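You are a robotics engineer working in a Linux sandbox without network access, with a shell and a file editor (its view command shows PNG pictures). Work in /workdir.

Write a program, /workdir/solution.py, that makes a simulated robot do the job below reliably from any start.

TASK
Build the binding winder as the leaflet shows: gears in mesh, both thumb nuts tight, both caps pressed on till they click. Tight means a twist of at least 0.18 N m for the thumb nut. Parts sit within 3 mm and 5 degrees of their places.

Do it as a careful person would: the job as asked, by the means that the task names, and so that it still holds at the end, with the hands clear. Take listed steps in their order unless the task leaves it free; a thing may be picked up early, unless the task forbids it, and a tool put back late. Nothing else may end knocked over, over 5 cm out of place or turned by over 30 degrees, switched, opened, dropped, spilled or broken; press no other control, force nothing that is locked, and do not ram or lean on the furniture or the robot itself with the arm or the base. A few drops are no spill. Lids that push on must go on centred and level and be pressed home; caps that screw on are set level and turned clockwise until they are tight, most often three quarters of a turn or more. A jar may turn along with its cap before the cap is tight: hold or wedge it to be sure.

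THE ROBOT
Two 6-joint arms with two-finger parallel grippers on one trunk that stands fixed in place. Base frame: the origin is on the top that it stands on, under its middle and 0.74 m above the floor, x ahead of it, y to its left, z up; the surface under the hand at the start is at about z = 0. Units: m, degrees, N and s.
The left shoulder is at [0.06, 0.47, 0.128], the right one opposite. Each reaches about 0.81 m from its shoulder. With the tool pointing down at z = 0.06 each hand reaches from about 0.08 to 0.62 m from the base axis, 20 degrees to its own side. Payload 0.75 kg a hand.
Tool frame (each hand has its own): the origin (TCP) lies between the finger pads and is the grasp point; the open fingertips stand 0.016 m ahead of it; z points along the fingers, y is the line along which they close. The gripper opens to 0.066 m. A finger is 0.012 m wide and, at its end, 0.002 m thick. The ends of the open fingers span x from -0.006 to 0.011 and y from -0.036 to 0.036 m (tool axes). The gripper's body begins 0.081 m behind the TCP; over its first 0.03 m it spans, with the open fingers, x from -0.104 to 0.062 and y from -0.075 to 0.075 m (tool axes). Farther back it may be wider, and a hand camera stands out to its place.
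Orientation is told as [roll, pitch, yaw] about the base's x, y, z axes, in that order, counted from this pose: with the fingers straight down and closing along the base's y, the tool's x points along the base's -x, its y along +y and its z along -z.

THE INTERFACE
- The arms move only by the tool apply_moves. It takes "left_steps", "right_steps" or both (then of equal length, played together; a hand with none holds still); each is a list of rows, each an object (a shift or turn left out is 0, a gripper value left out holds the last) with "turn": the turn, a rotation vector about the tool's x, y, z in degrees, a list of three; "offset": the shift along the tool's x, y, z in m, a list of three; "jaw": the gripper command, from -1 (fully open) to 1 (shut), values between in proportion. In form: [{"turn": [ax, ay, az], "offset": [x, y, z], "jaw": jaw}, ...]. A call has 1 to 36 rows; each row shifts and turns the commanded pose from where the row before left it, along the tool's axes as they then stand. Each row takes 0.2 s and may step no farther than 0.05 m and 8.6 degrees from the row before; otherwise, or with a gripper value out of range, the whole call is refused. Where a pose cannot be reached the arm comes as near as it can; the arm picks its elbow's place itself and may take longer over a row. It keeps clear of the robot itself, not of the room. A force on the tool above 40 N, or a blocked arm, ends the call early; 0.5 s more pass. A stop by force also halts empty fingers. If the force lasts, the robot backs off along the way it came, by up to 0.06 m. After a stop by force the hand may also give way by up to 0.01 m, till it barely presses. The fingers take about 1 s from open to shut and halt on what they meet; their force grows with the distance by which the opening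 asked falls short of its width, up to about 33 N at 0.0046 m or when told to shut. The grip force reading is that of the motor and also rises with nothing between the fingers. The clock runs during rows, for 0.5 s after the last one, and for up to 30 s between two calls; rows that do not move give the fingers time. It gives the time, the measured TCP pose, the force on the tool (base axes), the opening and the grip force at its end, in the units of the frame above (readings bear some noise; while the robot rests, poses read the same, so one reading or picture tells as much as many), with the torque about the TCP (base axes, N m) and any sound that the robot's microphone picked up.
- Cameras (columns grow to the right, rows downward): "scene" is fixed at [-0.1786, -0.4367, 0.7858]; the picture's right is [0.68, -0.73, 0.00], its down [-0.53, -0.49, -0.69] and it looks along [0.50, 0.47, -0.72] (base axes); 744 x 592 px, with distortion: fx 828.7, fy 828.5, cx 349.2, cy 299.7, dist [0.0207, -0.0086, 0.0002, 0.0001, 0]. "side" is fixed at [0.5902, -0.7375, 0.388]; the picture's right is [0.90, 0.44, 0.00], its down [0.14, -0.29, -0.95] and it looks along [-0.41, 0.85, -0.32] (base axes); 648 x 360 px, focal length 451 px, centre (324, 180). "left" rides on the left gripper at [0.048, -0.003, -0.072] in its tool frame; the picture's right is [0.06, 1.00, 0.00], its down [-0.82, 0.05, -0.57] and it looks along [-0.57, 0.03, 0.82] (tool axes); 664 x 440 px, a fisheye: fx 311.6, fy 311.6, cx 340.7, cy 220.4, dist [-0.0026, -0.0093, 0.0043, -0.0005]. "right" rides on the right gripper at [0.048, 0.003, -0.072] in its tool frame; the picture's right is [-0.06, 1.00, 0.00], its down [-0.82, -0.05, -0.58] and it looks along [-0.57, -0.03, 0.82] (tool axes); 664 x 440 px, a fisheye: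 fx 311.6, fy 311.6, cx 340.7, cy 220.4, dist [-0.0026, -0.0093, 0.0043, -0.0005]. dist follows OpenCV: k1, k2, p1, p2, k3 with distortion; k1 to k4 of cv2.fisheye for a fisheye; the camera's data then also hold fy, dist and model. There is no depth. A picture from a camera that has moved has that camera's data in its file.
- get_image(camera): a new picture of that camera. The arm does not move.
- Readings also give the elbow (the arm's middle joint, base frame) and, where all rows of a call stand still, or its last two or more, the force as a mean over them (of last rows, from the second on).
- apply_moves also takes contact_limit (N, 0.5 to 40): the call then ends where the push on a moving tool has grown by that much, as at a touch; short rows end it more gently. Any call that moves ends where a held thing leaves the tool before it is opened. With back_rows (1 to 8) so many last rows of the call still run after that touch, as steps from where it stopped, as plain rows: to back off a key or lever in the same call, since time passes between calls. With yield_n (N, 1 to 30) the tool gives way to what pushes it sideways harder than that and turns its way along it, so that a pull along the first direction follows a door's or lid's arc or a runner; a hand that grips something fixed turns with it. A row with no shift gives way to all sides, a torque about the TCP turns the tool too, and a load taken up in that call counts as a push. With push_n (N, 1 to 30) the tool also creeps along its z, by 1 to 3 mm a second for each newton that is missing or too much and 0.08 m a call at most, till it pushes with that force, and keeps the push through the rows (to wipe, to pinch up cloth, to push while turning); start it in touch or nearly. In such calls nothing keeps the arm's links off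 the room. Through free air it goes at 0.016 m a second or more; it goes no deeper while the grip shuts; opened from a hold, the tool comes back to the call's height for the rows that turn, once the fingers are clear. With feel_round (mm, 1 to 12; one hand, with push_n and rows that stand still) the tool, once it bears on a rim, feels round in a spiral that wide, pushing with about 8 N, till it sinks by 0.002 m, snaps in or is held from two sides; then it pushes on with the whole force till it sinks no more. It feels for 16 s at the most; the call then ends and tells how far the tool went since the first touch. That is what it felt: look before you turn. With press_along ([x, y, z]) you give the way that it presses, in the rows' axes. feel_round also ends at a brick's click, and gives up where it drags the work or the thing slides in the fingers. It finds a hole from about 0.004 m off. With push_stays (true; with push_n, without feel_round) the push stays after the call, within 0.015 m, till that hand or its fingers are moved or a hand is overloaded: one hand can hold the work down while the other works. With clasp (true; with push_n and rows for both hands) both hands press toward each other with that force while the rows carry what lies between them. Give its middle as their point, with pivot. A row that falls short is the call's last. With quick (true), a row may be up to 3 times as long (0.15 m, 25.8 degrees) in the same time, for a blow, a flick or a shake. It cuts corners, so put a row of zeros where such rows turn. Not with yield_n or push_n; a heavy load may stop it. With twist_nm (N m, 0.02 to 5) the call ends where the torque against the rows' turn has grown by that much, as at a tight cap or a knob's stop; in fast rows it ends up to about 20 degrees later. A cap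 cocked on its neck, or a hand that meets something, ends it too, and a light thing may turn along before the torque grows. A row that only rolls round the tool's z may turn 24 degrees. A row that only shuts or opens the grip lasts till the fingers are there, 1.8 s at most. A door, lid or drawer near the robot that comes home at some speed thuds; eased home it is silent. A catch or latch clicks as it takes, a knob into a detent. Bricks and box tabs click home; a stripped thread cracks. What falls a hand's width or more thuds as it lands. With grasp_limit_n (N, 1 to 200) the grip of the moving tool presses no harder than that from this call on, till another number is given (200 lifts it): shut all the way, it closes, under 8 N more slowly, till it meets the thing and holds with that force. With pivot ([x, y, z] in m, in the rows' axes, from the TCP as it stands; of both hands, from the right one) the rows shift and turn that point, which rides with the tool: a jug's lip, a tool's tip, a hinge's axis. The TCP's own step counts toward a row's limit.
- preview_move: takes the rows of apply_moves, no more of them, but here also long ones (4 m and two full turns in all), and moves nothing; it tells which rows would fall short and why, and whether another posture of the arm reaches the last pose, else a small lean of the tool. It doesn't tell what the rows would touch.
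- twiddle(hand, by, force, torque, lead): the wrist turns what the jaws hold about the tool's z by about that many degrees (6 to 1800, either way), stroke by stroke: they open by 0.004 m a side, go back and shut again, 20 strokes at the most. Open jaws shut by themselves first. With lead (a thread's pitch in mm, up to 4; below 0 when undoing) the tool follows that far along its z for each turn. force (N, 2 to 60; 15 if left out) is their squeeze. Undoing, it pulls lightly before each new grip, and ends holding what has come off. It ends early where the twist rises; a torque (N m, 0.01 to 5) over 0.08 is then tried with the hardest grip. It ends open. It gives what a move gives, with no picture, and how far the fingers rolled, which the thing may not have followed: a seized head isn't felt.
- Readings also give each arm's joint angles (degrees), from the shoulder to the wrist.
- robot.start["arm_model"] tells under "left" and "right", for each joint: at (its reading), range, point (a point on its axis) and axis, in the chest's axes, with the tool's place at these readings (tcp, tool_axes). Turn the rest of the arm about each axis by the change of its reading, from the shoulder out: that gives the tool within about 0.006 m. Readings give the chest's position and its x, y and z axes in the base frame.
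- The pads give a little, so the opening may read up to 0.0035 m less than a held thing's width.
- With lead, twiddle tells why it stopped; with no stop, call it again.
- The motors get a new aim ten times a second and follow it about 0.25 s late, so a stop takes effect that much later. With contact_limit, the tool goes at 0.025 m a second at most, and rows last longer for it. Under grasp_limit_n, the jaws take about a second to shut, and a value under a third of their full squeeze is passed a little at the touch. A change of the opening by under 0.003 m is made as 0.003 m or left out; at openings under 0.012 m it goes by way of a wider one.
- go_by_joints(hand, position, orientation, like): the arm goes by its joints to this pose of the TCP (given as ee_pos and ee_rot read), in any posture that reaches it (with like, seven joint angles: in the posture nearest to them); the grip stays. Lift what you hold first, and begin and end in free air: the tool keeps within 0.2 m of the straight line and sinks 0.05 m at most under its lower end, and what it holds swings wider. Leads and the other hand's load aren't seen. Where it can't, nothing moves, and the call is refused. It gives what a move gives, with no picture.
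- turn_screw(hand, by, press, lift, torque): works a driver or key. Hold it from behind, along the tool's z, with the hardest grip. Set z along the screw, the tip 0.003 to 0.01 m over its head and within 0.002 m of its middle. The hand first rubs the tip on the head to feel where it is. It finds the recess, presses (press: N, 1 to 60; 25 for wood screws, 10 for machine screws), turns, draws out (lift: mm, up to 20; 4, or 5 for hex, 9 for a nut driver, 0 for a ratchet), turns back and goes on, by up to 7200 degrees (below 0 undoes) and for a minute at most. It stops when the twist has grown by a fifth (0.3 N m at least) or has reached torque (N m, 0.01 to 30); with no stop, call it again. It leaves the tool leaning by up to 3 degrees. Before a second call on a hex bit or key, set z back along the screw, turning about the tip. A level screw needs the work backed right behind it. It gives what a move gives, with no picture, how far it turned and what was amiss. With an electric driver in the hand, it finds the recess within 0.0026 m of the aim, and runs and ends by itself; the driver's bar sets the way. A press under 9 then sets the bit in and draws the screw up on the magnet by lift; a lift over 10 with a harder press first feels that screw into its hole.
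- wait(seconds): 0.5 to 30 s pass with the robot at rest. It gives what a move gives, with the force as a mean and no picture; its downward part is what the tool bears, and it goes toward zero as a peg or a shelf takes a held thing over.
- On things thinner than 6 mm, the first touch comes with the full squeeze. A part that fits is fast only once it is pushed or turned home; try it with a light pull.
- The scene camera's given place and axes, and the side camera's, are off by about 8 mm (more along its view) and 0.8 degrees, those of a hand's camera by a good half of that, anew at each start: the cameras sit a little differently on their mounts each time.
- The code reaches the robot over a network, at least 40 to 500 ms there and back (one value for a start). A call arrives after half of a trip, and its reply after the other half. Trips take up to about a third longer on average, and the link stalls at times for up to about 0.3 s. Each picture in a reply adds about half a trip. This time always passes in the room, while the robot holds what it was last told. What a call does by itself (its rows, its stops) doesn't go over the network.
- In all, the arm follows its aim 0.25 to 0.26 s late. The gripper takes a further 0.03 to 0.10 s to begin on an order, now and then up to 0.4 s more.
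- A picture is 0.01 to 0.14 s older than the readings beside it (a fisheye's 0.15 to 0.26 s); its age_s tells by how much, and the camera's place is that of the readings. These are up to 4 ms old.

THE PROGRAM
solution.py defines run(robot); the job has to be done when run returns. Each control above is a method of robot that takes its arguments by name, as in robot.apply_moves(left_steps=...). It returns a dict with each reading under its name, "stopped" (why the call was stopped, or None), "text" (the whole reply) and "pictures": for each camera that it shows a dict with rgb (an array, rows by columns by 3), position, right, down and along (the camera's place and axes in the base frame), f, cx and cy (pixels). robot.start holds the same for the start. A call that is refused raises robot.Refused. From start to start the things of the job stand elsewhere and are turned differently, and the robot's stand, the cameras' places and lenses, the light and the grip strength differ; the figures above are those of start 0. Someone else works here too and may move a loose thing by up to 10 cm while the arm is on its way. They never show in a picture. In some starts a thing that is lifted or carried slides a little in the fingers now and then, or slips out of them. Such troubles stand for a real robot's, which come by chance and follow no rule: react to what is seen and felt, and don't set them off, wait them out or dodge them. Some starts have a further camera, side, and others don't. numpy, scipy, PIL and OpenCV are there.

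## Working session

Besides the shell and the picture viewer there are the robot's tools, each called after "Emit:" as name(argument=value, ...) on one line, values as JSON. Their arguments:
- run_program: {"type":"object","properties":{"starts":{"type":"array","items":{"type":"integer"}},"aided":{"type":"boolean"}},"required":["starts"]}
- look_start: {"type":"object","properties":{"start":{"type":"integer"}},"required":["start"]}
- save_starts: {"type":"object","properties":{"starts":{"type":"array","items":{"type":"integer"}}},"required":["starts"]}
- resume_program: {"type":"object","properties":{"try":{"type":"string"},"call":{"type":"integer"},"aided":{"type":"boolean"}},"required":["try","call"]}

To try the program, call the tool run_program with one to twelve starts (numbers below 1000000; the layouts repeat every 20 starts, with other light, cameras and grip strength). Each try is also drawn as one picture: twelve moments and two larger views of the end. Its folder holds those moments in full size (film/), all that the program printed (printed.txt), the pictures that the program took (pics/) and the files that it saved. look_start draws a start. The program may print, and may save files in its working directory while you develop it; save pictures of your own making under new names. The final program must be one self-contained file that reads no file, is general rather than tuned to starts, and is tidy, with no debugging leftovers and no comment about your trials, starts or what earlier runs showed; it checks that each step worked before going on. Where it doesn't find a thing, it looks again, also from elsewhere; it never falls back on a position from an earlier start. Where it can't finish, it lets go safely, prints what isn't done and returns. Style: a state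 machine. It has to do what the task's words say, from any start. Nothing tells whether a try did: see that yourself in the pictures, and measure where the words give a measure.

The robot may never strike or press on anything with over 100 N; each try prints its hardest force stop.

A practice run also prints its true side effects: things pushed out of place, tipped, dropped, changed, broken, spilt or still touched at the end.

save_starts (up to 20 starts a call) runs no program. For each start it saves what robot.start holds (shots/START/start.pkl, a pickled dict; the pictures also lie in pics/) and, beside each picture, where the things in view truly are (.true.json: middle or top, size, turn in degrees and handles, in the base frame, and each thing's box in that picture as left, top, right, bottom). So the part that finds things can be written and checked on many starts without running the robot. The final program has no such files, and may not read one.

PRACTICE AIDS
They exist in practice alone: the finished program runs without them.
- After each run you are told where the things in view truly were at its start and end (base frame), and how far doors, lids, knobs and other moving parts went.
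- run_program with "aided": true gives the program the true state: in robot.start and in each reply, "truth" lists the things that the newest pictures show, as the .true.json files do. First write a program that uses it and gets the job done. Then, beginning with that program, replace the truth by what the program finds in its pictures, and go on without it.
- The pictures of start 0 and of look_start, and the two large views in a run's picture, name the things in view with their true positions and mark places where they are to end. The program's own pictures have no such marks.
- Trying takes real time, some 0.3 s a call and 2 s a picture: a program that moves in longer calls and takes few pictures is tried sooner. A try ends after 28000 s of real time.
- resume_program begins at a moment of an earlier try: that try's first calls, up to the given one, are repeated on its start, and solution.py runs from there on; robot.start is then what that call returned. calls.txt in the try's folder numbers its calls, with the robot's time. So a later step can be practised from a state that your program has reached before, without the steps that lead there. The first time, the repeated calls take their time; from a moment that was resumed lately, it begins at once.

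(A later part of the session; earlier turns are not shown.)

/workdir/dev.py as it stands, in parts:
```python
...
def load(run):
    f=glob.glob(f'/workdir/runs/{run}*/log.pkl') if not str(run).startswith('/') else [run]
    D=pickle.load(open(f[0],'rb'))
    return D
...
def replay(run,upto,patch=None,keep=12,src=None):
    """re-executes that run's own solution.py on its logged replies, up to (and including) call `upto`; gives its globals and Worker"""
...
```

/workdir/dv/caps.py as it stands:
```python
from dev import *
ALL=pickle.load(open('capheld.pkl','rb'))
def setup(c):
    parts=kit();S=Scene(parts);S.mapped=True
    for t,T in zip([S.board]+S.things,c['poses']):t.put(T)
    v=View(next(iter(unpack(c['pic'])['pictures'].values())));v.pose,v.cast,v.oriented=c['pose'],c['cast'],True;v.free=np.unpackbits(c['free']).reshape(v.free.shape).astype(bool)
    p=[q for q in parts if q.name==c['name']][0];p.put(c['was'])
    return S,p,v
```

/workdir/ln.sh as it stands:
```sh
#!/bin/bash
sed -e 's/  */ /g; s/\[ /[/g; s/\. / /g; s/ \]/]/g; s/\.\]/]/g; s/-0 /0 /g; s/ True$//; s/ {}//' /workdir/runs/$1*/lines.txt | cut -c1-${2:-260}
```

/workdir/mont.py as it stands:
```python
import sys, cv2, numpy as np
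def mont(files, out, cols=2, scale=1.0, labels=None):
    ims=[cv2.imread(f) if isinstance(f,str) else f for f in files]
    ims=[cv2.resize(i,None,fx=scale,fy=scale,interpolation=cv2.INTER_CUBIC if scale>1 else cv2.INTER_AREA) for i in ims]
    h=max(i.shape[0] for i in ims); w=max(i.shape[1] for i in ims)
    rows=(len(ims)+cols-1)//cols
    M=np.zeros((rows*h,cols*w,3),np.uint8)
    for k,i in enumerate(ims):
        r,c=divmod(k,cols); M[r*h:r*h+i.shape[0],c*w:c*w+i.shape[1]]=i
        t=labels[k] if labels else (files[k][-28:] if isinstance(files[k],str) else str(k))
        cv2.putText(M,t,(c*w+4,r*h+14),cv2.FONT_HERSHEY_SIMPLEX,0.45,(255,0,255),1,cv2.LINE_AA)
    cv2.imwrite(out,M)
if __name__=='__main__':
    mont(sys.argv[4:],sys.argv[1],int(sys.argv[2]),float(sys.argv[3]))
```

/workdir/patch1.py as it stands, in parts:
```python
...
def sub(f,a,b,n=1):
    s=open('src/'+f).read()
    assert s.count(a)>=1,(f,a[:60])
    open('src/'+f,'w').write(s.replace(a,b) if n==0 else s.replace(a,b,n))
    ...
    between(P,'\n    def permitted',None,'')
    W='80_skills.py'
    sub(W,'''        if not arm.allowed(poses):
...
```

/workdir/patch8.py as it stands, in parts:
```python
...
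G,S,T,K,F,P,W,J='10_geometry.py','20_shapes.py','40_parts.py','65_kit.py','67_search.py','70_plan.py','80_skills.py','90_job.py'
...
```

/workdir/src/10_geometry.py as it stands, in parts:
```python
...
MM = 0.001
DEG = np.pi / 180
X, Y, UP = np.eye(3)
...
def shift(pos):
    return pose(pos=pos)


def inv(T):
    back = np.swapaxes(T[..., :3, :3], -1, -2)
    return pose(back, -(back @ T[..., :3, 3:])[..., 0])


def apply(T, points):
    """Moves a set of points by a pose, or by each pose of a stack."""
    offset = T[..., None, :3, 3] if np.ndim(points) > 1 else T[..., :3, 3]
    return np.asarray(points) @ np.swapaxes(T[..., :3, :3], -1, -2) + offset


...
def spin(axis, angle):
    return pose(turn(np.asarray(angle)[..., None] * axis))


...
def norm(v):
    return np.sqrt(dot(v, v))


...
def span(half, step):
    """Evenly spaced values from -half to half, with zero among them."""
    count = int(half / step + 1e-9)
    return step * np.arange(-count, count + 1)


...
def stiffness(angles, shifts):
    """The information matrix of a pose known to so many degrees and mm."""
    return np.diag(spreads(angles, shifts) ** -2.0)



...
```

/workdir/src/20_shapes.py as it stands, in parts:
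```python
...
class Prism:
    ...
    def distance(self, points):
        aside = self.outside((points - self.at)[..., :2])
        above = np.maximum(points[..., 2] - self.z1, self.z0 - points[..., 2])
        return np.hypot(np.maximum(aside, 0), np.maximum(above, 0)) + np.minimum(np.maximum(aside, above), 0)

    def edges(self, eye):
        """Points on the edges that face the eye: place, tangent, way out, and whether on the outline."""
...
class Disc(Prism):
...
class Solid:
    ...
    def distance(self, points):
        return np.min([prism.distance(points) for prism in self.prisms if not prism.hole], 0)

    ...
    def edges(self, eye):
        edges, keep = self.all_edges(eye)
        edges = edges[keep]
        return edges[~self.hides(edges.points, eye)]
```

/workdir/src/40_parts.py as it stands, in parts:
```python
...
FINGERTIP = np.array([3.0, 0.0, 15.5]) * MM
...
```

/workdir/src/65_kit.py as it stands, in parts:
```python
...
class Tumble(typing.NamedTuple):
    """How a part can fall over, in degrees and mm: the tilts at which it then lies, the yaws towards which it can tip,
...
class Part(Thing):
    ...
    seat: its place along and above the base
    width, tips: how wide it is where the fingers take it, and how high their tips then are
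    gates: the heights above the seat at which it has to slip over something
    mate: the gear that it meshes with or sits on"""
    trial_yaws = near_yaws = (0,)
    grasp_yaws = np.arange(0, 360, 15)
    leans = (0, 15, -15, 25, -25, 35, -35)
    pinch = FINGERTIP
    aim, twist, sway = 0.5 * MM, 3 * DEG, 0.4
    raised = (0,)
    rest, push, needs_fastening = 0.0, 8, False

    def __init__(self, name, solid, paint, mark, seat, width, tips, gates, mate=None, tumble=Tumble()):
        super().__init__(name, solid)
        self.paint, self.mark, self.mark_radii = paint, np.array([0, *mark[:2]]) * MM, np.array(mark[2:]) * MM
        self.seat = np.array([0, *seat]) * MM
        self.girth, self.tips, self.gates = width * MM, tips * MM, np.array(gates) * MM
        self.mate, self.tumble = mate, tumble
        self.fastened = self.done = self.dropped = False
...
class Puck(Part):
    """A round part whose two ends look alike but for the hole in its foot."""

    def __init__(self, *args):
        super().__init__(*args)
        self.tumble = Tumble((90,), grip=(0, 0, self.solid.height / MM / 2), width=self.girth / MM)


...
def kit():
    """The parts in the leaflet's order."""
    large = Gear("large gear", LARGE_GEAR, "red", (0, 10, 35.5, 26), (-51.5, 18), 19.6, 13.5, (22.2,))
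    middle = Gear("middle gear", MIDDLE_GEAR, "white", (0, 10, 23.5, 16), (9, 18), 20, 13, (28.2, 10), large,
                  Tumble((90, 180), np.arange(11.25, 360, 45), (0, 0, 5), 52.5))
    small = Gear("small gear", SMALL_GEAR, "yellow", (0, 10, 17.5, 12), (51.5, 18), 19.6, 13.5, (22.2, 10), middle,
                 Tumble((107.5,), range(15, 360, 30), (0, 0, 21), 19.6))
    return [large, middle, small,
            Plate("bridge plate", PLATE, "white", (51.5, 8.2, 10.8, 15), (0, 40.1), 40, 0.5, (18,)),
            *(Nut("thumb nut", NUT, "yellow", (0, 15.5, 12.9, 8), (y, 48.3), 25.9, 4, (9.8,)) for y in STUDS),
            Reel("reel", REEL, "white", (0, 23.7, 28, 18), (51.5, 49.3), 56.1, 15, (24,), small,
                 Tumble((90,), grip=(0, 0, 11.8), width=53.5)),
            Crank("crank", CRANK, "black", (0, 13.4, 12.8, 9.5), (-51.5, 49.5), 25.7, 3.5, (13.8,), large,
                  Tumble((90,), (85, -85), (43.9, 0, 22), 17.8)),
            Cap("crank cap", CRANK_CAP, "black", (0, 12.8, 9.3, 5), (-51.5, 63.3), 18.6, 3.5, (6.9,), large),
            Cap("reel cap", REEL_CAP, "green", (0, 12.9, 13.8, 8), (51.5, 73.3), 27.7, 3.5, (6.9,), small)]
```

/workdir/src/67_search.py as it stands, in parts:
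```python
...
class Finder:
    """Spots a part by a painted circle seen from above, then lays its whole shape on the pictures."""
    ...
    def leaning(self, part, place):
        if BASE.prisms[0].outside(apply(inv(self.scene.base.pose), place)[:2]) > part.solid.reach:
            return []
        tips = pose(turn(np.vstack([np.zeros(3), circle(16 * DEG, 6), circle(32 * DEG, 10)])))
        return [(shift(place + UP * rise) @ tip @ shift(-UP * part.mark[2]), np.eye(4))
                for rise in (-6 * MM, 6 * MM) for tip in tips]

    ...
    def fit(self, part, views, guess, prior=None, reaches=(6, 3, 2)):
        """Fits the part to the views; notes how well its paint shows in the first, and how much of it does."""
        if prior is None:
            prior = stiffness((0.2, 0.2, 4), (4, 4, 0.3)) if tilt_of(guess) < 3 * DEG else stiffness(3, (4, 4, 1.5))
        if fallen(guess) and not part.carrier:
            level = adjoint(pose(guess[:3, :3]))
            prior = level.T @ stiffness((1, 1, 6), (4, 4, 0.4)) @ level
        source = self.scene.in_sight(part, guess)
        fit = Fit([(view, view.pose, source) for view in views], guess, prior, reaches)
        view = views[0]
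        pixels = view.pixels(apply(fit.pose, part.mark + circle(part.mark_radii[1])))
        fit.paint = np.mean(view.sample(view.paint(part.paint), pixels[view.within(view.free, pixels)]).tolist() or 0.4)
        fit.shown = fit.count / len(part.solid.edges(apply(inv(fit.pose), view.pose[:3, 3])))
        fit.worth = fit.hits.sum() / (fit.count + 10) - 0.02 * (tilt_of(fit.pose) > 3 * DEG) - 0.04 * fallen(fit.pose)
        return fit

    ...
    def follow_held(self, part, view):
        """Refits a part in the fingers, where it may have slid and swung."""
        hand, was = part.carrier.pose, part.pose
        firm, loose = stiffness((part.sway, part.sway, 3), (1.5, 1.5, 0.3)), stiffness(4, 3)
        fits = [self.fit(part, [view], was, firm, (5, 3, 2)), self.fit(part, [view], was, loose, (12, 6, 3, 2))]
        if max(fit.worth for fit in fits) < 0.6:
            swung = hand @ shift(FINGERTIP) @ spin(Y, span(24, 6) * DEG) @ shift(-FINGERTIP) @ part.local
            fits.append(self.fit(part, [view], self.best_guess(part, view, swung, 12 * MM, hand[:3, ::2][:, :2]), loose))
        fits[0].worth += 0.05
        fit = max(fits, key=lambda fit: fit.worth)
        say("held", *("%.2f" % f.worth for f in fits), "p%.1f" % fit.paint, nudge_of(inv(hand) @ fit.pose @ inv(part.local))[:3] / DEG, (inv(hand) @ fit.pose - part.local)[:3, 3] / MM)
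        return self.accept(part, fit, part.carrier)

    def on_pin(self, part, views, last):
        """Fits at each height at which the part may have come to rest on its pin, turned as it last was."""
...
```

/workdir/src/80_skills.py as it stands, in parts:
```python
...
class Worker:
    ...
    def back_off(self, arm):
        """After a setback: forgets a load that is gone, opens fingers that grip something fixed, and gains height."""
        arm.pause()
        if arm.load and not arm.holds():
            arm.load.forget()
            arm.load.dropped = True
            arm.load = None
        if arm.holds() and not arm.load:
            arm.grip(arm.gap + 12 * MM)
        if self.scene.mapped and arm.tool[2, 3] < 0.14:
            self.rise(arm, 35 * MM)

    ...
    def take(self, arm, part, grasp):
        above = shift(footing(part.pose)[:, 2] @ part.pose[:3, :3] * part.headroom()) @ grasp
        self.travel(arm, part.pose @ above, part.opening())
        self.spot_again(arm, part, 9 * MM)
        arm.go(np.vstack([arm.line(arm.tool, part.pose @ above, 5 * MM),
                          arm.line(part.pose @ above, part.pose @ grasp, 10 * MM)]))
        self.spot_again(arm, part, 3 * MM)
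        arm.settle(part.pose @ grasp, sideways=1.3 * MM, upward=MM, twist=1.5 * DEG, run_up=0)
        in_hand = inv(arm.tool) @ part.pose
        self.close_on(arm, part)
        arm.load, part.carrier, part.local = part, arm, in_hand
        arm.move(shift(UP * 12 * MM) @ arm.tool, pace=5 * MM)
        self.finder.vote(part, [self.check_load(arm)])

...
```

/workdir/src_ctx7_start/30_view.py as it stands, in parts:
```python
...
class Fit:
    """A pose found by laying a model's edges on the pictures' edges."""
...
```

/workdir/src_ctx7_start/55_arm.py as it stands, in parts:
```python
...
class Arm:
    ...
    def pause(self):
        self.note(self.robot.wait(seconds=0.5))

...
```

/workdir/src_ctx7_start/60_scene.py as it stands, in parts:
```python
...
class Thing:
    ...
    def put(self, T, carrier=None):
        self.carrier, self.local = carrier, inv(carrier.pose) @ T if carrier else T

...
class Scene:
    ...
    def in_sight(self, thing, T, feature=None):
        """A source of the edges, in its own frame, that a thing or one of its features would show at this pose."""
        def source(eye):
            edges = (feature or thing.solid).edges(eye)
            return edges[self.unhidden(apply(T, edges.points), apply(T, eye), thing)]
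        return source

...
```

```bash
cd /workdir; cp -r src src_run019; cat patch1.py | head -30; cat > t.py <<'EOF'
from patch1 import sub
sub('src/65_kit.py','''    aim, twist, sway = 0.5 * MM, 3 * DEG, 0.4
    raised = (0,)
''','''    aim, twist, sway, swing = 0.5 * MM, 3 * DEG, 0.4, 4
    raised, close_up = (0,), None
''')
sub('src/65_kit.py','''    """A round part whose two ends look alike but for the hole in its foot."""

    def __init__(self, *args):
        super().__init__(*args)
''','''    """A round part whose two ends look alike but for the hole in its foot. From close up its rounded rim is a blur, and
    its outline hardly tells how it tilts."""
    swing = 0.4

    def __init__(self, *args):
        super().__init__(*args)
        self.close_up = Solid(Disc(self.girth / MM, 0, self.solid.height / MM, count=60, fillet=1.1, rims="Tbs"))
''')
sub('src/67_search.py','''        source = self.scene.in_sight(part, guess)
        fit = Fit(''','''        solid = part.close_up if part.close_up and isinstance(part.carrier, Arm) else part.solid
        source = self.scene.in_sight(part, guess, solid)
        fit = Fit(''')
sub('src/67_search.py','''len(part.solid.edges(apply(inv(fit.pose), view.pose[:3, 3])))''','''len(solid.edges(apply(inv(fit.pose), view.pose[:3, 3])))''')
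sub('src/67_search.py','''(1.5, 1.5, 0.3)), stiffness(4, 3)''','''(1.5, 1.5, 0.3)), stiffness(part.swing, 3)''')
sub('src/67_search.py','''spin(Y, span(24, 6) * DEG) @ shift(-FINGERTIP)''','''spin(Y, span(6, 1.5) * part.swing * DEG) @ shift(-FINGERTIP)''')
EOF
python3 t.py
cat dv/caps.py > t.py; cat >> t.py <<'EOF'
class FA(Arm):
    def __init__(s,T):s.T=T
    pose=property(lambda s:s.T)
prev=None
for c in ALL:
    S,p,v=setup(c);F=Finder(S);a=FA(c['hand'])
    if prev!=(c['run'],c['name']):loc=inv(c['hand'])@c['was'];print(c['run'],c['name'])
    prev=(c['run'],c['name']);p.carrier=a;p.local=loc
    ok=F.follow_held(p,v);loc=p.local
EOF
python3 t.py
```

```text
import re
def sub(f,a,b,n=1):
    s=open('src/'+f).read()
    assert s.count(a)>=1,(f,a[:60])
    open('src/'+f,'w').write(s.replace(a,b) if n==0 else s.replace(a,b,n))
def between(f,a,b,new):
    s=open('src/'+f).read();i=s.index(a);j=s.index(b,i) if b else len(s)
    open('src/'+f,'w').write(s[:i]+new+s[j:])
if __name__=='__main__':
    A='55_arm.py'
    sub(A,'''    LEAD = np.array([0.12, 0.75, 0.4, 0.15, 0.15, 0.15]) * DEG
''','''    LEAD = np.array([0.12, 0.75, 0.3, 0.15, 0.15, 0.15]) * DEG
''')
    sub(A,'''    SHOULDER, WRIST = [1], [3, 4, 5]
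''','''    SHOULDER, ELBOW, WRIST = 1, 2, [3, 4, 5]
    SHOULDER_SPRING, ELBOW_SPRING = 265, 227
    WAIST_STOP = 76 * DEG
''')
    between(A,'    def forget_aim','    @property\n    def tool','')
    between(A,'    def room(self, poses)','    def rows(','''    def room(self, poses):
        """How far the joints stay from their ends, and the arm from being stretched, from the trunk and from swinging
        its elbow out beyond its foot, where a wall may be; an angle, below zero where the arm may not go."""
        q = self.calibration.joints(poses)
        shoulder, elbow = self.chain.points[1:3]
        swung = apply(self.chain.links(q + self.calibration.x[:6])[1], elbow)
        inboard = (abs(shoulder[1]) + 15 * MM - np.abs(swung[..., 1])) / (100 * MM)
        margins = self.chain.room(q) - 3 * DEG, q[..., 2] - 27 * DEG, 3 * (self.WAIST_STOP - np.abs(q[..., 0])), inboard
        return np.nan_to_num(np.min(margins, 0), nan=-1.0)

''')
017_start57 crank cap
held 0.61 0.75 p1.0 [-0.4  3.3  0. ] [0.5 0.6 0.3]
held 0.78 0.75 p1.0 [-0.   0.1  0. ] [-0. -0.  0.]
held 0.78 0.76 p1.0 [-0.  0.  0.] [ 0.1 -0.  -0. ]
held 0.76 0.73 p1.0 [-0.   0.1  0. ] [-0. -0.  0.]
held 0.76 0.75 p1.0 [-0. -0.  0.] [-0.1 -0.1  0. ]
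held 0.70 0.71 p1.0 [-1.5  1.4  0.1] [ 0.5  0.3 -0.5]
held 0.73 0.70 p1.0 [-0. -0.  0.] [ 0.1 -0.  -0.1]
held 0.81 0.78 p1.0 [-0. -0.  0.] [-0.1  0.1  0.1]
held 0.78 0.74 p1.0 [-0.  -0.1 -0. ] [-0.  -0.1  0.1]
017_start57 reel cap
held 0.56 0.71 p0.9 [-0.7 -3.  -0. ] [-0.1  0.2 -0.1]
held 0.82 0.77 p1.0 [ 0.  -0.1 -0. ] [-0.1 -0.   0.1]
held 0.56 0.80 p1.0 [0.2 0.9 0. ] [-0.1 -0.   2.1]
017_start53 crank cap
held 0.60 0.75 p1.0 [-1.1  3.  -0. ] [-0.6 -0.3 -0.1]
held 0.69 0.70 p1.0 [ 0.4 -6.9  0.1] [-0.  -0.  -0.8]
held 0.55 0.63 p1.0 [-1.   5.9 -0.3] [-0.5  0.1  1.7]
017_start53 reel cap
held 0.55 0.72 p1.0 [1.6 7.1 0. ] [ 1.4 -0.8  0.3]
held 0.64 0.71 p1.0 [-1.4 -9.6 -0.1] [-0.6 -0.  -0. ]
held 0.76 0.76 p1.0 [-0.  -0.8 -0. ] [-0.2 -0.   0.2]
017_start54 crank cap
held 0.62 0.75 p1.0 [-0.4  3.5 -0. ] [ 0.1  0.2 -3.1]
held 0.66 0.72 p1.0 [ 1.5 -6.7 -0.1] [ 0.  -0.2 -1.1]
held 0.73 0.74 p1.0 [-1.5 -1.3 -0.1] [ 0.   0.2 -0.3]
017_start54 reel cap
held 0.68 0.73 p0.9 [2.5 1.7 0.1] [ 0.3 -0.8 -0.6]
held 0.62 0.65 p1.0 [-2.3 -4.9 -0.2] [-0.7  0.   0.5]
held 0.70 0.69 p1.0 [ 0.  -0.1 -0. ] [-0.1  0.   0.1]
017_start48 crank cap
held 0.62 0.67 p1.0 [-1.1  3.   0.3] [ 0.   0.4 -1.5]
held 0.74 0.71 p1.0 [-0.  0.  0.] [ 1.4  0.  -0.2]
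held 0.75 0.63 p1.0 [ 0.  0. -0.] [ 0.  -0.2  0.1]
held 0.74 0.69 p1.0 [ 0.  0. -0.] [-0.1  0.1  0.1]
held 0.75 0.67 p1.0 [-0.  0.  0.] [-0.  -0.   0.1]
held 0.79 0.64 p1.0 [ 0.  0. -0.] [-0. -0.  0.]
017_start48 reel cap
held 0.59 0.63 p0.7 [4.4 1.5 0. ] [-0.6 -0.9  0.7]
held 0.74 0.76 p1.0 [-4.  -4.8 -0.3] [ 0.2  0.7 -1.1]
held 0.85 0.80 p1.0 [-0. -0. -0.] [-0.  -0.   0.1]
held 0.85 0.80 p1.0 [-0.  -0.1 -0. ] [-0.  0. -0.]Traceback (most recent call last):
  File "/workdir/t.py", line 2, in <module>
    sub('src/65_kit.py','''    aim, twist, sway = 0.5 * MM, 3 * DEG, 0.4
    ~~~^^^^^^^^^^^^^^^^^^^^^^^^^^^^^^^^^^^^^^^^^^^^^^^^^^^^^^^^^^^^^^^^^
        raised = (0,)
        ^^^^^^^^^^^^^
    ''','''    aim, twist, sway, swing = 0.5 * MM, 3 * DEG, 0.4, 4
    ^^^^^^^^^^^^^^^^^^^^^^^^^^^^^^^^^^^^^^^^^^^^^^^^^^^^^^^^^^^^^^
        raised, close_up = (0,), None
        ^^^^^^^^^^^^^^^^^^^^^^^^^^^^^
    ''')
    ^^^^
  File "/workdir/patch1.py", line 3, in sub
    s=open('src/'+f).read()
      ~~~~^^^^^^^^^^
FileNotFoundError: [Errno 2] No such file or directory: 'src/src/65_kit.py'
```

```bash
cd /workdir; cp t.py dv/capfit.py; cat > t2.py <<'EOF'
from patch1 import sub
sub('65_kit.py','''    aim, twist, sway = 0.5 * MM, 3 * DEG, 0.4
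    raised = (0,)
''','''    aim, twist, sway, swing = 0.5 * MM, 3 * DEG, 0.4, 4
    raised, close_up = (0,), None
''')
sub('65_kit.py','''    """A round part whose two ends look alike but for the hole in its foot."""

    def __init__(self, *args):
        super().__init__(*args)
''','''    """A round part whose two ends look alike but for the hole in its foot. From close up its rounded rim is a blur, and
    its outline hardly tells how it tilts."""
    swing = 0.4

    def __init__(self, *args):
        super().__init__(*args)
        self.close_up = Solid(Disc(self.girth / MM, 0, self.solid.height / MM, count=60, fillet=1.1, rims="Tbs"))
''')
sub('67_search.py','''        source = self.scene.in_sight(part, guess)
        fit = Fit(''','''        solid = part.close_up if part.close_up and isinstance(part.carrier, Arm) else part.solid
        source = self.scene.in_sight(part, guess, solid)
        fit = Fit(''')
sub('67_search.py','''len(part.solid.edges(apply(inv(fit.pose), view.pose[:3, 3])))''','''len(solid.edges(apply(inv(fit.pose), view.pose[:3, 3])))''')
sub('67_search.py','''(1.5, 1.5, 0.3)), stiffness(4, 3)''','''(1.5, 1.5, 0.3)), stiffness(part.swing, 3)''')
sub('67_search.py','''spin(Y, span(24, 6) * DEG) @ shift(-FINGERTIP)''','''spin(Y, span(6, 1.5) * part.swing * DEG) @ shift(-FINGERTIP)''')
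EOF
python3 t2.py; python3 t.py
```

```text
017_start57 crank cap
held 0.85 0.80 p1.0 [ 0. -0.  0.] [0.3 0.5 0.1]
held 0.81 0.76 p1.0 [-0. -0. -0.] [0. 0. 0.]
held 0.77 0.72 p1.0 [-0.1  0.  -0. ] [ 0.1  0.  -0. ]
held 0.79 0.72 p1.0 [-0. -0. -0.] [-0.  -0.1  0. ]
held 0.73 0.66 p1.0 [-0. -0. -0.] [-0.1 -0.   0. ]
held 0.77 0.70 p1.0 [-0.  0. -0.] [ 0.1  0.  -0. ]
held 0.71 0.68 p1.0 [-0.  0. -0.] [ 0.1  0.1 -0. ]
held 0.75 0.64 p1.0 [-0.1 -0.   0. ] [-0.1  0.   0.1]
held 0.79 0.74 p1.0 [-0.1  0.  -0. ] [ 0.1 -0.  -0. ]
017_start57 reel cap
held 0.79 0.74 p0.9 [-0. -0.  0.] [-0.   0.2  0.1]
held 0.86 0.81 p1.0 [-0. -0.  0.] [-0.2 -0.   0.2]
held 0.87 0.82 p1.0 [-0. -0.  3.] [0.9 0.  0.1]
017_start53 crank cap
held 0.84 0.79 p1.0 [-0. -0.  0.] [-1.  -0.4  0. ]
held 0.72 0.63 p1.0 [-0. -0.  0.] [ 0.  -0.   0.1]
held 0.68 0.63 p1.0 [ 0. -0.  0.] [-0.1 -0.1  0.1]
017_start53 reel cap
held 0.76 0.71 p1.0 [ 0.  -0.  -0.1] [ 1.  -0.6  0.2]
held 0.79 0.69 p1.0 [ 0.  0. -0.] [-0.1 -0.1  0.2]
held 0.80 0.71 p1.0 [ 0. -0. -0.] [-0.1 -0.   0.2]
017_start54 crank cap
held 0.62 0.79 p1.0 [0. 0. 0.] [-0.3  0.2 -2.9]
held 0.76 0.74 p1.0 [ 0.  0. -0.] [ 0.1 -0.1 -0.1]
held 0.78 0.75 p1.0 [-0.  0. -0.] [ 0.   0.1 -0.1]
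017_start54 reel cap
held 0.83 0.76 p1.0 [-0. -0. -0.] [-0.1 -0.6 -0.1]
held 0.77 0.72 p1.0 [-0.  0. -0.] [-0.  -0.1 -0. ]
held 0.78 0.74 p1.0 [ 0.  0. -0.] [-0.  -0.1  0.1]
017_start48 crank cap
held 0.85 0.78 p1.0 [ 0. -0. -0.] [-0.9  0.3 -0. ]
held 0.83 0.78 p1.0 [0. 0. 0.] [ 1.4 -0.  -0. ]
held 0.81 0.76 p1.0 [ 0. -0. -0.] [ 0.  -0.1  0. ]
held 0.79 0.74 p1.0 [ 0. -0. -0.] [-0.  0.  0.]
held 0.83 0.78 p1.0 [ 0.  0. -0.] [-0.  0.  0.]
held 0.81 0.76 p1.0 [ 0. -0. -0.] [ 0. -0. -0.]
017_start48 reel cap
held 0.79 0.72 p0.7 [ 0. -0. -0.] [-0.4 -0.2 -0.2]
held 0.82 0.77 p1.0 [ 0. -0. -0.] [ 0.1 -0.   0. ]
held 0.84 0.79 p1.0 [0. 0. 0.] [-0.  -0.   0.1]
held 0.84 0.79 p1.0 [ 0. -0. -0.] [-0.  0. -0.]
```

```bash
cd /workdir; sed -i 's/if max(fit.worth for fit in fits) < 0.6:/if max(fit.worth for fit in fits) < 0.72:/' src/67_search.py; cat dv/caps.py > t.py; cat >> t.py <<'EOF'
class FA(Arm):
    def __init__(s,T):s.T=T
    pose=property(lambda s:s.T)
import builtins
def say(*a):pass
prev=None;n=bad=0
for c in ALL:
    S,p,v=setup(c);F=Finder(S);a=FA(c['hand'])
    if prev!=(c['run'],c['name']):loc=inv(c['hand'])@c['was']
    prev=(c['run'],c['name']);p.carrier=a;p.local=loc
    ok=F.follow_held(p,v);loc=p.local
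    res=[]
    for d in ((0,0,-2),(0,0,-4),(0,0,-7),(0,0,-10),(0,0,4),(3,0,0),(-3,0,0),(6,0,-3),(-6,0,-3),(2,0,-3)):
        p.local=shift(np.array(d)*MM)@loc;ok=F.follow_held(p,v);e=norm((p.local-loc)[:3,3])/MM;n+=1
        if e>0.6 or not ok:res.append((d,round(e,1),ok));bad+=1
    if res:print(c['run'],c['name'],c['i'],res)
print(n,bad)
EOF
sed -i 's/^from dev import \*/from dev import *\nimport dev; dev.say=lambda *a:None/' t.py; python3 t.py | cut -c1-220
```

```text
017_start57 crank cap 523 [((0, 0, -2), np.float64(1.7), np.True_), ((0, 0, 4), np.float64(4.3), np.True_), ((2, 0, -3), np.float64(3.0), np.True_)]
017_start57 crank cap 525 [((3, 0, 0), np.float64(0.7), np.True_), ((-6, 0, -3), np.float64(0.7), np.True_)]
017_start57 crank cap 557 [((0, 0, -7), np.float64(0.7), np.True_), ((0, 0, -10), np.float64(0.9), np.True_), ((0, 0, 4), np.float64(0.7), np.True_), ((3, 0, 0), np.float64(0.8), np.True_), ((-3, 0, 0), np.float64(0.8), 
017_start57 crank cap 564 [((0, 0, -2), np.float64(2.2), np.True_), ((0, 0, -4), np.float64(0.9), np.True_), ((0, 0, -10), np.float64(14.4), np.True_), ((2, 0, -3), np.float64(1.0), np.True_)]
017_start57 crank cap 570 [((3, 0, 0), np.float64(0.7), np.True_), ((2, 0, -3), np.float64(0.7), np.True_)]
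017_start57 crank cap 585 [((0, 0, -10), np.float64(1.0), np.True_), ((0, 0, 4), np.float64(0.8), np.True_), ((3, 0, 0), np.float64(1.1), np.True_), ((6, 0, -3), np.float64(1.0), np.True_), ((-6, 0, -3), np.float64(1.2),
017_start57 reel cap 633 [((0, 0, 4), np.float64(4.1), np.True_)]
017_start57 reel cap 635 [((0, 0, -2), np.float64(2.1), np.True_), ((2, 0, -3), np.float64(3.3), np.True_)]
017_start57 reel cap 637 [((0, 0, -2), np.float64(2.2), np.True_), ((0, 0, -4), np.float64(2.2), np.True_), ((0, 0, -7), np.float64(2.2), np.True_), ((0, 0, -10), np.float64(2.2), np.True_), ((0, 0, 4), np.float64(2.2), 
017_start53 crank cap 535 [((0, 0, -2), np.float64(0.6), np.True_), ((0, 0, -4), np.float64(0.7), np.True_), ((0, 0, 4), np.float64(0.6), np.True_), ((3, 0, 0), np.float64(0.7), np.True_), ((-3, 0, 0), np.float64(0.7), n
017_start53 crank cap 537 [((0, 0, -2), np.float64(2.1), np.True_), ((0, 0, -7), np.float64(2.1), np.True_), ((0, 0, -10), np.float64(2.1), np.True_), ((0, 0, 4), np.float64(2.1), np.True_), ((3, 0, 0), np.float64(2.0), 
017_start53 reel cap 563 [((6, 0, -3), np.float64(1.8), np.True_)]
017_start53 reel cap 565 [((0, 0, -2), np.float64(2.1), np.True_)]
017_start54 crank cap 426 [((0, 0, -7), np.float64(17.1), np.True_), ((0, 0, -10), np.float64(17.2), np.True_), ((3, 0, 0), np.float64(17.3), np.True_), ((-3, 0, 0), np.float64(17.5), np.True_), ((6, 0, -3), np.float64(7
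017_start54 reel cap 455 [((0, 0, -2), np.float64(2.1), np.True_)]
017_start54 reel cap 457 [((0, 0, -2), np.float64(2.1), np.True_)]
017_start48 crank cap 463 [((0, 0, -2), np.float64(0.6), np.True_), ((0, 0, -4), np.float64(0.7), np.True_), ((0, 0, -7), np.float64(0.9), np.True_), ((0, 0, -10), np.float64(0.9), np.True_), ((3, 0, 0), np.float64(0.6),
017_start48 crank cap 465 [((0, 0, 4), np.float64(0.7), np.True_), ((-3, 0, 0), np.float64(0.6), np.True_)]
017_start48 crank cap 467 [((6, 0, -3), np.float64(20.3), np.True_)]
017_start48 crank cap 483 [((6, 0, -3), np.float64(20.3), np.True_)]
017_start48 crank cap 490 [((6, 0, -3), np.float64(21.3), np.True_)]
017_start48 reel cap 522 [((0, 0, -2), np.float64(1.2), np.True_), ((0, 0, -7), np.float64(0.6), np.True_), ((0, 0, -10), np.float64(1.3), np.True_), ((0, 0, 4), np.float64(1.3), np.True_), ((3, 0, 0), np.float64(1.2), n
017_start48 reel cap 524 [((0, 0, -2), np.float64(2.1), np.True_)]
017_start48 reel cap 526 [((2, 0, -3), np.float64(3.3), np.True_)]
017_start48 reel cap 532 [((0, 0, -2), np.float64(2.0), np.True_)]
340 87
```

```bash
cd /workdir; ./ln.sh 017_start54 150 | awk '$1>=415 && $1<=441' | grep -v "^[0-9]*  *base" | head -40; cat > t.py <<'EOF'
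from dev import *
D=load('017_start54')
for i in range(416,425):
    n,kw,r=D['log'][i]
    s=[k for k in kw if 'steps' in k]
    print(i,n,[ (k,len(kw[k])) for k in s],[np.array(r.get(a+'_ee_pos',[0,0,0]))*1000 for a in ('left','right')],[ (np.round(np.array(t['centre'])*1000,1),t['tilt']) for t in r.get('truth') or [] if t['name']=='crank cap'])
EOF
python3 t.py
```

```text
415 on pin 0:0.72 14:0.38 p1.0
415 check [-0.4 0.5 0.6 0.3 0.4 0] False
415 == choose crank 930.5
415 == prepare crank cap 930.5
415 == plan crank cap 930.5
415 right True lean 0.0 at [469.1 -127.3 12] 0.0 yaw 45.5 60.5
415 == pick crank cap 930.5
417 follow 0.71 1.0 70 [0 0 0 0 -0.1 0.1]
419 follow 0.74 1.0 69 [0 0 0 -0.2 -0.2 0.2]
419 settle [0.1 -0.3 -0.1] [-0.1 -0.1 -0.4]
420 grip 18.0
422 held 0.62 0.75 p1.0 [-0.4 3.5 -0] [0.1 0.2 -3.1]
422 == mount crank cap 946.8
424 held 0.66 0.72 p1.0 [1.5 -6.7 -0.1] [0 -0.2 -1.1]
424 vote large gear [4 1.2 0.5 1.5 2.6 1.5]
426 held 0.73 0.74 p1.0 [-1.5 -1.3 -0.1] [0 0.2 -0.3]
426 settle [0.8 1.1 -1.2] [-1.7 -0.7 -0.3]
427 settle [-1.5 0.4 0.1] [0 0 0.2]
428 settle [0.1 -0.8 0.8] [-0.3 -0.3 0.3]
429 settle [0.1 -1.1 -0.1] [-0.4 -0.3 0.3]
430 settle [-0.1 0.6 -0.3] [0 -0.2 0.3]
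431 settle [0.5 0.9 0.4] [0.1 -0.4 0.3]
432 settle [-0.3 0.4 0.7] [-0.1 -0.1 0.4]
433 settle [0.6 -0.5 0.5] [-0.3 -0.4 0.5]
434 settle [1.5 -1.4 1.4] [-0.5 -0.3 0.4]
435 settle [0.4 -2.1 1.2] [-0.5 0.6 0.2]
436 settle [0 0.9 0.7] [0.1 0.5 0.3]
437 settle [0.3 0.6 0.6] [-0.1 0.4 0.4]
438 aimed [-0.4 -0.2 -0.3 -1.1 -1.2 9.2]
439 bear [-0.1 -0.5 6.8]
440 gate 6.9 [-0.6 -0.4 -0.3 -0.3 -0.7 3.4] PASS
441 HEARD snap
441 lower 5.4 0 [0.1 0.5 3.8] [3.2 7.2 12.7]
441 seated [-0.1 -0.4 0.2 0.3 0.5 1.8]
416 apply_moves [('right_steps', 29)] [array([398.7, 354.3, 198.3]), array([ 477.1, -122. ,   76.1])] [(array([ 474., -131.,   19.]), 0)]
417 get_image [] [array([0, 0, 0]), array([0, 0, 0])] [(array([ 474., -131.,   19.]), 0)]
418 apply_moves [('right_steps', 10)] [array([398.7, 354.3, 198.3]), array([ 475.5, -123. ,   31.9])] [(array([ 474., -131.,   19.]), 0)]
419 get_image [] [array([0, 0, 0]), array([0, 0, 0])] [(array([ 474., -131.,   19.]), 0)]
420 apply_moves [('right_steps', 2)] [array([398.7, 354.3, 198.3]), array([ 474.9, -123.5,   28.7])] [(array([ 474., -131.,   19.]), 0)]
421 apply_moves [('right_steps', 6)] [array([398.7, 354.3, 198.3]), array([ 473.7, -123.9,   36.5])] [(array([ 472., -131.,   26.]), 0)]
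422 get_image [] [array([0, 0, 0]), array([0, 0, 0])] [(array([ 472., -131.,   26.]), 0)]
423 apply_moves [('right_steps', 25)] [array([398.7, 354.3, 198.4]), array([306. ,   4.9, 119.6])] [(array([306.,  -4., 107.]), 4)]
424 get_image [] [array([0, 0, 0]), array([0, 0, 0])] [(array([306.,  -4., 106.]), 4)]
```

```bash
cd /workdir; cat > t.py <<'EOF'
from dev import *
out=[];last={}
def patch(G):
    fh=G['Finder'].follow_held;co=G['Worker'].close_on
    def close_on(arm,part):
        a=arm.tool;co(arm,part)
        if part.carrier is None or part.carrier.__class__.__name__!='Thing': last[0]=(inv(a)@part.pose,inv(arm.tool)@part.pose)
    def f(s,part,view):
        i=len(G['RR'].log)-1
        if part.name!='bridge plate':
          out.append(dict(i=i,name=part.name,pose=view.pose,free=np.packbits(view.free),cast=view.cast,was=part.pose,hand=part.carrier.pose,poses=[t.pose for t in [s.scene.board]+s.scene.things],fresh=last.pop(0,None),index=s.scene.things.index(part)-3))
        return fh(s,part,view)
    G['Finder'].follow_held=f;G['Worker'].close_on=staticmethod(close_on)
ALL=[]
for run in ('017_start57','017_start53','017_start54','017_start48','017_start47','017_start55','017_start56','017_start58','017_start50'):
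    t=time.time();out.clear()
    G,J,views,D=replay(run,9999,patch,keep=1)
    for c in out:c['pic']=D['log'][c['i']][2];c['run']=run
    ALL+=list(out);print(run,len(out),time.time()-t,flush=True);del G,J,D
    pickle.dump(ALL,open('capheld.pkl','wb'))
EOF
timeout 575 python3 t.py 2>&1 | grep 017_; ls -la capheld.pkl
```

```text
017_start57 51 56.91914343833923
017_start53 40 48.264015674591064
017_start54 36 48.842503786087036
017_start48 39 60.6134717464447
017_start47 36 47.80207967758179
017_start55 37 48.67146134376526
017_start56 37 46.74000692367554
017_start58 35 46.92196822166443
017_start50 40 44.794827938079834
-rw-r--r-- 1 agent agent 152389166 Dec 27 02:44 capheld.pkl
```

```bash
cd /workdir; sed -i "s/p=\[q for q in parts if q.name==c\['name'\]\]\[0\]/p=parts[c['index']]/" dv/caps.py; cat dv/caps.py > t.py; cat >> t.py <<'EOF'
class FA(Arm):
    def __init__(s,T):s.T=T
    pose=property(lambda s:s.T)
import collections
R=collections.defaultdict(list)
for c in ALL:
    if c['fresh'] is None:continue
    S,p,v=setup(c);F=Finder(S);a=FA(c['hand']);p.carrier=a
    pre,post=c['fresh'];p.local=post
    puck=isinstance(p,Puck)
    f=F.fit(p,[v],p.pose,stiffness((0.4,0.4,3),(1.5,1.5,0.05)),(8,5,3,2))
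    g=F.fit(p,[v],f.pose,stiffness((0.4,0.4,3),(3,3,5)),(3,2,2))
    d=lambda T:(inv(c['hand'])@T-post)[:3,3]/MM
    R[p.name].append(np.r_[(post-pre)[:3,3]/MM,d(f.pose),d(g.pose),f.worth,g.worth])
for k,v in R.items():
    v=np.array(v);print(k,len(v),'mean',v.mean(0),'sd',v.std(0)[:9])
    if 'cap' in k or 'nut' in k:print(np.round(v,1))
EOF
python3 t.py | cut -c1-220
```

```text
large gear 9 mean [-0.35 -0.09 -0.41 -0.    0.41 -0.01  0.03  0.42 -0.08  0.83  0.83] sd [0.58 0.47 0.82 0.41 0.63 0.07 0.36 0.63 0.18]
middle gear 9 mean [ 0.12 -0.07 -0.26 -0.05 -0.09 -0.01  0.02 -0.1  -0.16  0.84  0.85] sd [0.3  0.23 0.39 0.19 0.65 0.05 0.2  0.65 0.3 ]
small gear 9 mean [ 0.06  0.04 -0.53 -0.06  0.06 -0.01 -0.03  0.06 -0.09  0.81  0.81] sd [0.26 0.3  0.52 0.2  0.56 0.02 0.22 0.58 0.18]
thumb nut 18 mean [-0.24  0.04 -0.57  0.02 -0.38  0.    0.18 -0.4  -0.39  0.74  0.77] sd [0.6  0.31 0.86 0.34 0.61 0.01 0.45 0.63 0.63]
[[-0.  -0.1 -1.2 -0.   0.4  0.  -0.4  0.2  0.7  0.8  0.8]
 [-0.2 -0.  -0.6  0.1 -1.1  0.  -0.1 -1.2  0.3  0.8  0.8]
 [-1.5 -0.4  0.1  1.   0.1  0.   1.4 -0.1 -1.1  0.6  0.7]
 [ 0.2  0.1  0.3  0.3 -0.  -0.   0.6 -0.2 -1.1  0.7  0.8]
 [-0.2  0.1 -1.  -0.2 -0.  -0.  -0.  -0.  -0.3  0.8  0.8]
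 [ 0.2 -0.1 -1.  -0.1 -0.8  0.  -0.2 -0.8  0.2  0.8  0.8]
 [ 0.1 -0.  -1.   0.   0.6 -0.   0.3  0.7 -0.6  0.7  0.7]
 [-0.   0.6 -0.  -0.5 -1.3  0.  -0.5 -1.3  0.   0.8  0.8]
 [-0.2 -0.   0.3 -0.2  0.3 -0.   0.4  0.4 -1.4  0.6  0.7]
 [-0.4  0.2 -0.6 -0.1  0.3 -0.   0.4  0.4 -1.1  0.7  0.8]
 [ 0.2 -0.2  0.7 -0.1 -1.2  0.   0.5 -1.4 -1.6  0.5  0.7]
 [-2.  -0.7 -2.8  0.   0.  -0.   0.2 -0.  -0.3  0.8  0.8]
 [ 0.2 -0.2  0.5 -0.3 -0.8 -0.  -0.1 -0.7 -0.5  0.8  0.8]
 [ 0.4  0.5  0.1 -0.  -1.  -0.  -0.3 -1.   0.5  0.8  0.8]
 [-0.6  0.  -0.8  0.6 -0.7  0.   0.6 -0.7 -0.   0.8  0.8]
 [-0.2  0.4 -0.5  0.1 -0.5 -0.   0.3 -0.6 -0.4  0.8  0.8]
 [-0.4  0.5 -2.  -0.2  0.1 -0.  -0.   0.1 -0.4  0.8  0.7]
 [ 0.1  0.1 -0.5  0.1 -1.   0.   0.1 -1.   0.1  0.8  0.8]]
reel 9 mean [-0.02 -0.03 -0.02 -0.14 -0.85 -0.01 -0.07 -0.85 -0.16  0.8   0.81] sd [0.22 0.48 0.25 0.34 0.58 0.01 0.35 0.57 0.19]
crank 9 mean [ 0.03 -0.19 -0.08  0.25  0.33 -0.03  0.26  0.25  0.08  0.68  0.71] sd [0.8  0.1  0.38 0.42 0.46 0.08 0.5  0.43 0.85]
crank cap 9 mean [-0.61  0.2  -0.5  -0.11  0.1   0.03 -0.01  0.11 -0.17  0.79  0.8 ] sd [0.65 0.38 1.28 0.33 0.56 0.06 0.31 0.56 0.3 ]
[[ 0.3  0.3  0.3 -0.1  0.2 -0.  -0.   0.2 -0.2  0.8  0.8]
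 [-1.6  0.8  0.4  0.4 -1.2  0.   0.5 -1.1 -0.3  0.8  0.8]
 [-0.2 -0.2 -3.2  0.1  0.4  0.  -0.1  0.4  0.3  0.8  0.8]
 [-0.4 -0.   0.2 -0.7  0.3  0.2 -0.2  0.4 -0.8  0.8  0.8]
 [ 0.   0.   0.3 -0.4  0.7  0.  -0.4  0.7 -0.   0.8  0.8]
 [-0.8  0.8  0.   0.4 -0.5  0.   0.4 -0.5  0.   0.8  0.8]
 [-1.4 -0.3  0.1 -0.   0.7 -0.   0.2  0.7 -0.4  0.8  0.8]
 [-1.3  0.2 -2.4 -0.2 -0.1 -0.  -0.1 -0.1 -0.2  0.8  0.8]
 [-0.1  0.3 -0.2 -0.3  0.3  0.1 -0.4  0.3  0.1  0.8  0.8]]
reel cap 9 mean [ 0.05  0.2  -0.14 -0.2  -0.45 -0.   -0.11 -0.43 -0.15  0.76  0.76] sd [0.79 0.27 0.75 0.45 0.76 0.01 0.38 0.76 0.26]
[[-0.   0.2  0.3 -0.1  0.  -0.  -0.1  0.  -0.1  0.7  0.7]
 [ 1.6  0.5  1.3 -1.1 -1.3  0.  -0.9 -1.3 -0.5  0.7  0.7]
 [ 0.   0.5  0.1 -0.3 -1.1 -0.  -0.1 -1.1 -0.3  0.8  0.8]
 [-0.1 -0.  -0.2 -0.2 -0.1 -0.  -0.1 -0.1 -0.2  0.8  0.8]
 [-0.6 -0.3 -1.6  0.   0.3 -0.   0.1  0.3 -0.2  0.8  0.8]
 [-1.1 -0.1  0.2  0.2 -0.6  0.   0.1 -0.6  0.1  0.7  0.7]
 [-0.5  0.3 -0.5  0.6 -1.1  0.   0.5 -1.1  0.1  0.8  0.8]
 [ 0.9  0.4 -0.3 -0.5  1.  -0.  -0.1  1.1 -0.5  0.8  0.8]
 [ 0.3  0.3 -0.7 -0.4 -1.1  0.  -0.5 -1.1  0.2  0.8  0.8]]
```

```bash
cd /workdir; cat > t2.py <<'EOF'
from patch1 import sub
sub('65_kit.py','''        self.close_up = Solid(Disc(self.girth / MM, 0, self.solid.height / MM, count=60, fillet=1.1, rims="Tbs"))
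''','''        self.close_up = Solid(Disc(width, 0, height, count=60, fillet=self.solid.prisms[0].fillet / MM, rims="Tbs"))
''')
sub('65_kit.py','''        super().__init__(*args)
        self.close_up''','''        super().__init__(*args)
        width, height = self.girth / MM, self.solid.height / MM
        self.close_up''')
sub('65_kit.py','''Tumble((90,), grip=(0, 0, self.solid.height / MM / 2), width=self.girth / MM)''','''Tumble((90,), grip=(0, 0, height / 2), width=width)''')
sub('67_search.py','''(1.5, 1.5, 0.3)), stiffness(part.swing, 3)''','''(0.7, 0.7, 1.5)), stiffness(part.swing, 3)''')
sub('80_skills.py','''        in_hand = inv(arm.tool) @ part.pose
        self.close_on(arm, part)
        arm.load, part.carrier, part.local = part, arm, in_hand
''','''        self.close_on(arm, part)
        part.put(part.pose, arm)
        arm.load = part
''')
EOF
python3 t2.py; cat dv/caps.py > t.py; cat >> t.py <<'EOF'
import dev,collections; dev.say=lambda *a:None
class FA(Arm):
    def __init__(s,T):s.T=T
    pose=property(lambda s:s.T)
n=0;E=collections.defaultdict(list);CH=collections.defaultdict(list)
for c in ALL:
    S,p,v=setup(c);F=Finder(S);a=FA(c['hand'])
    if c['fresh'] is not None:loc=c['fresh'][1]
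    if not isinstance(p,Puck):continue
    p.carrier=a;p.local=loc
    ok=F.follow_held(p,v);ch=(p.local-loc)[:3,3]/MM;loc=p.local
    if c['fresh'] is None:
        CH[p.name].append(ch)
        if norm(ch)>0.8 or not ok:print('change',c['run'],c['name'],c['i'],ch,ok)
    res=[]
    for d in ((0,0,-2),(0,0,-4),(0,0,-7),(0,0,-10),(2,0,-3)):
        p.local=shift(np.array(d)*MM)@loc;ok=F.follow_held(p,v);e=norm((p.local-loc)[:3,3])/MM;n+=1;E[p.name].append(e)
        if e>1.5 or not ok:res.append((d,float(round(e,1)),bool(ok)))
    if res:print(c['run'],c['name'],c['i'],res)
for k in E:print(k,np.percentile(E[k],[50,75,90,97]),np.std(CH[k],0))
EOF
python3 t.py | cut -c1-200 | tail -50
```

```text
017_start57 crank cap 564 [((0, 0, -7), 14.1, True), ((0, 0, -10), 14.0, True), ((2, 0, -3), 2.0, True)]
change 017_start57 crank cap 585 [-0.44  0.04  0.68] True
change 017_start57 reel cap 637 [-0.02 -0.01  1.95] True
change 017_start53 thumb nut 319 [0.14 0.03 3.46] True
017_start53 thumb nut 319 [((0, 0, -4), 1.8, True)]
017_start53 thumb nut 321 [((0, 0, -7), 2.5, True)]
017_start53 thumb nut 330 [((0, 0, -7), 2.5, True)]
017_start53 thumb nut 350 [((0, 0, -7), 2.8, True)]
017_start53 thumb nut 355 [((0, 0, -7), 2.8, True)]
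017_start53 crank cap 535 [((2, 0, -3), 4.0, True)]
017_start53 crank cap 537 [((0, 0, -7), 1.7, True), ((0, 0, -10), 1.7, True), ((2, 0, -3), 1.8, True)]
017_start53 reel cap 563 [((0, 0, -7), 1.7, True)]
017_start54 crank cap 426 [((0, 0, -7), 16.9, True), ((0, 0, -10), 17.0, True)]
017_start48 thumb nut 269 [((0, 0, -4), 1.5, True), ((0, 0, -7), 1.5, True), ((2, 0, -3), 1.8, True)]
change 017_start48 crank cap 465 [ 0.9  -0.03  0.96] True
017_start48 crank cap 483 [((2, 0, -3), 1.6, True)]
017_start48 reel cap 522 [((0, 0, -4), 1.5, True), ((2, 0, -3), 1.9, True)]
change 017_start48 reel cap 524 [ 0.38  0.35 -0.94] True
017_start47 crank cap 452 [((0, 0, -7), 15.1, True), ((0, 0, -10), 14.8, True), ((2, 0, -3), 3.5, True)]
017_start47 crank cap 457 [((0, 0, -7), 7.3, True)]
017_start55 crank cap 438 [((0, 0, -7), 9.1, True), ((0, 0, -10), 10.5, True), ((2, 0, -3), 3.8, True)]
017_start55 crank cap 440 [((0, 0, -7), 15.2, True), ((0, 0, -10), 15.3, True)]
change 017_start56 thumb nut 275 [ 0.55 -0.11 -1.64] True
change 017_start56 crank cap 467 [ 0.61  0.09 -0.67] True
017_start56 crank cap 467 [((0, 0, -7), 14.2, True), ((0, 0, -10), 14.2, True)]
017_start58 thumb nut 236 [((0, 0, -2), 1.6, True), ((0, 0, -4), 1.7, True)]
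017_start58 thumb nut 243 [((0, 0, -2), 1.7, True), ((0, 0, -4), 1.9, True), ((0, 0, -7), 1.9, True), ((2, 0, -3), 2.1, True)]
017_start58 thumb nut 250 [((2, 0, -3), 1.6, True)]
thumb nut [0.19 0.34 0.64 1.53] [0.14 0.09 0.53]
crank cap [ 0.31  0.61  1.69 14.31] [0.25 0.07 0.32]
reel cap [0.15 0.3  0.42 0.69] [0.12 0.11 0.52]
```

```bash
cd /workdir; for d in runs/019_* runs/018_*; do echo $d; awk '/== pick crank [0-9]/{f=1} /== choose/{f=0} f' $d/lines.txt | sed -e 's/  */ /g; s/\[ /[/g' | grep -E "gate|aimed|seated|TROUB" | cut -c1-90 | head -8; done
```

```text
runs/019_start1
runs/019_start25
runs/019_start27
runs/019_start3
260 aimed [0.5 -0. 0. -0.1 0.6 16.5]
262 gate 13.8 [0.2 -0.8 0.1 0.8 -0. 9.6] PASS
264 seated [-0.1 -0.1 0.1 0.3 -0.4 0.6] False
runs/019_start30
runs/019_start4
339 TROUBLE test drop
359 aimed [-0.7 -0.3 -0.2 -0.5 0.2 16.4]
360 gate 13.8 [-0.7 -0.7 -0.2 -0.2 0.5 9.2] PASS
361 seated [0.1 -0.1 0.1 0.5 0.9 0.5] False
runs/019_start48
261 aimed [0.4 -0.4 0.6 0.3 0.6 16.5]
263 gate 13.8 [0.2 -0.9 0.7 1.2 -0.5 11. ] PASS
266 seated [0.1 0.2 -0. -0. -0.5 0.4] False
runs/019_start53
401 TROUBLE test drop
412 TROUBLE the crank is not where it was
475 TROUBLE the crank is not where it was
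535 TROUBLE the crank is not where it was
598 TROUBLE the crank is not where it was
runs/018_start0
runs/018_start2
runs/018_start6
```

```bash
cd /workdir; cat > t2.py <<'EOF'
from patch1 import sub
sub('67_search.py','''        fits[0].worth += 0.05
        fit = max(fits, key=lambda fit: fit.worth)
        say("held"''','''        fits[0].worth += 0.05
        pads = apply(hand, FINGERTIP - np.outer((0, 5, 10), UP * MM))
        for fit in fits:
            fit.worth *= part.solid.distance(apply(inv(fit.pose), pads)).min() < MM
        fit = max(fits, key=lambda fit: fit.worth)
        say("held"''')
sub('67_search.py','''place)[:2]) > part.solid.reach:
            return []''','''place)[:2]) > min(part.solid.reach, 60 * MM):
            return []''')
sub('80_skills.py','''        """After a setback: forgets a load that is gone, opens fingers that grip something fixed, and gains height."""
        arm.pause()
''','''        """After a setback: forgets a load that is gone, opens fingers that grip something fixed, and gains height."""
        arm.pause()
        if isinstance(arm.load, Cap) and arm.clicked:
            arm.load.fastened, arm.load.carrier = True, None
            arm.load = None
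''')
EOF
grep -n "clicked" src/*.py
```

```text
src/55_arm.py:18:        self.shut = self.clicked = False
src/55_arm.py:32:        self.clicked |= any(sound in str(reply.get("heard")) for sound in ("snap", "click"))
src/80_skills.py:113:        while force <= most and not arm.clicked:
src/80_skills.py:173:            return arm.clicked or part.height(base) < gate - 2.4 * MM
src/80_skills.py:192:        arm.clicked = False
src/80_skills.py:201:        say("seated", self.seat_error(part), arm.clicked)
src/80_skills.py:204:        part.fastened = arm.clicked and isinstance(part, Cap)
src/80_skills.py:268:        arm.clicked = False
src/80_skills.py:271:            if not arm.clicked:
src/80_skills.py:273:        cap.fastened = arm.clicked
```

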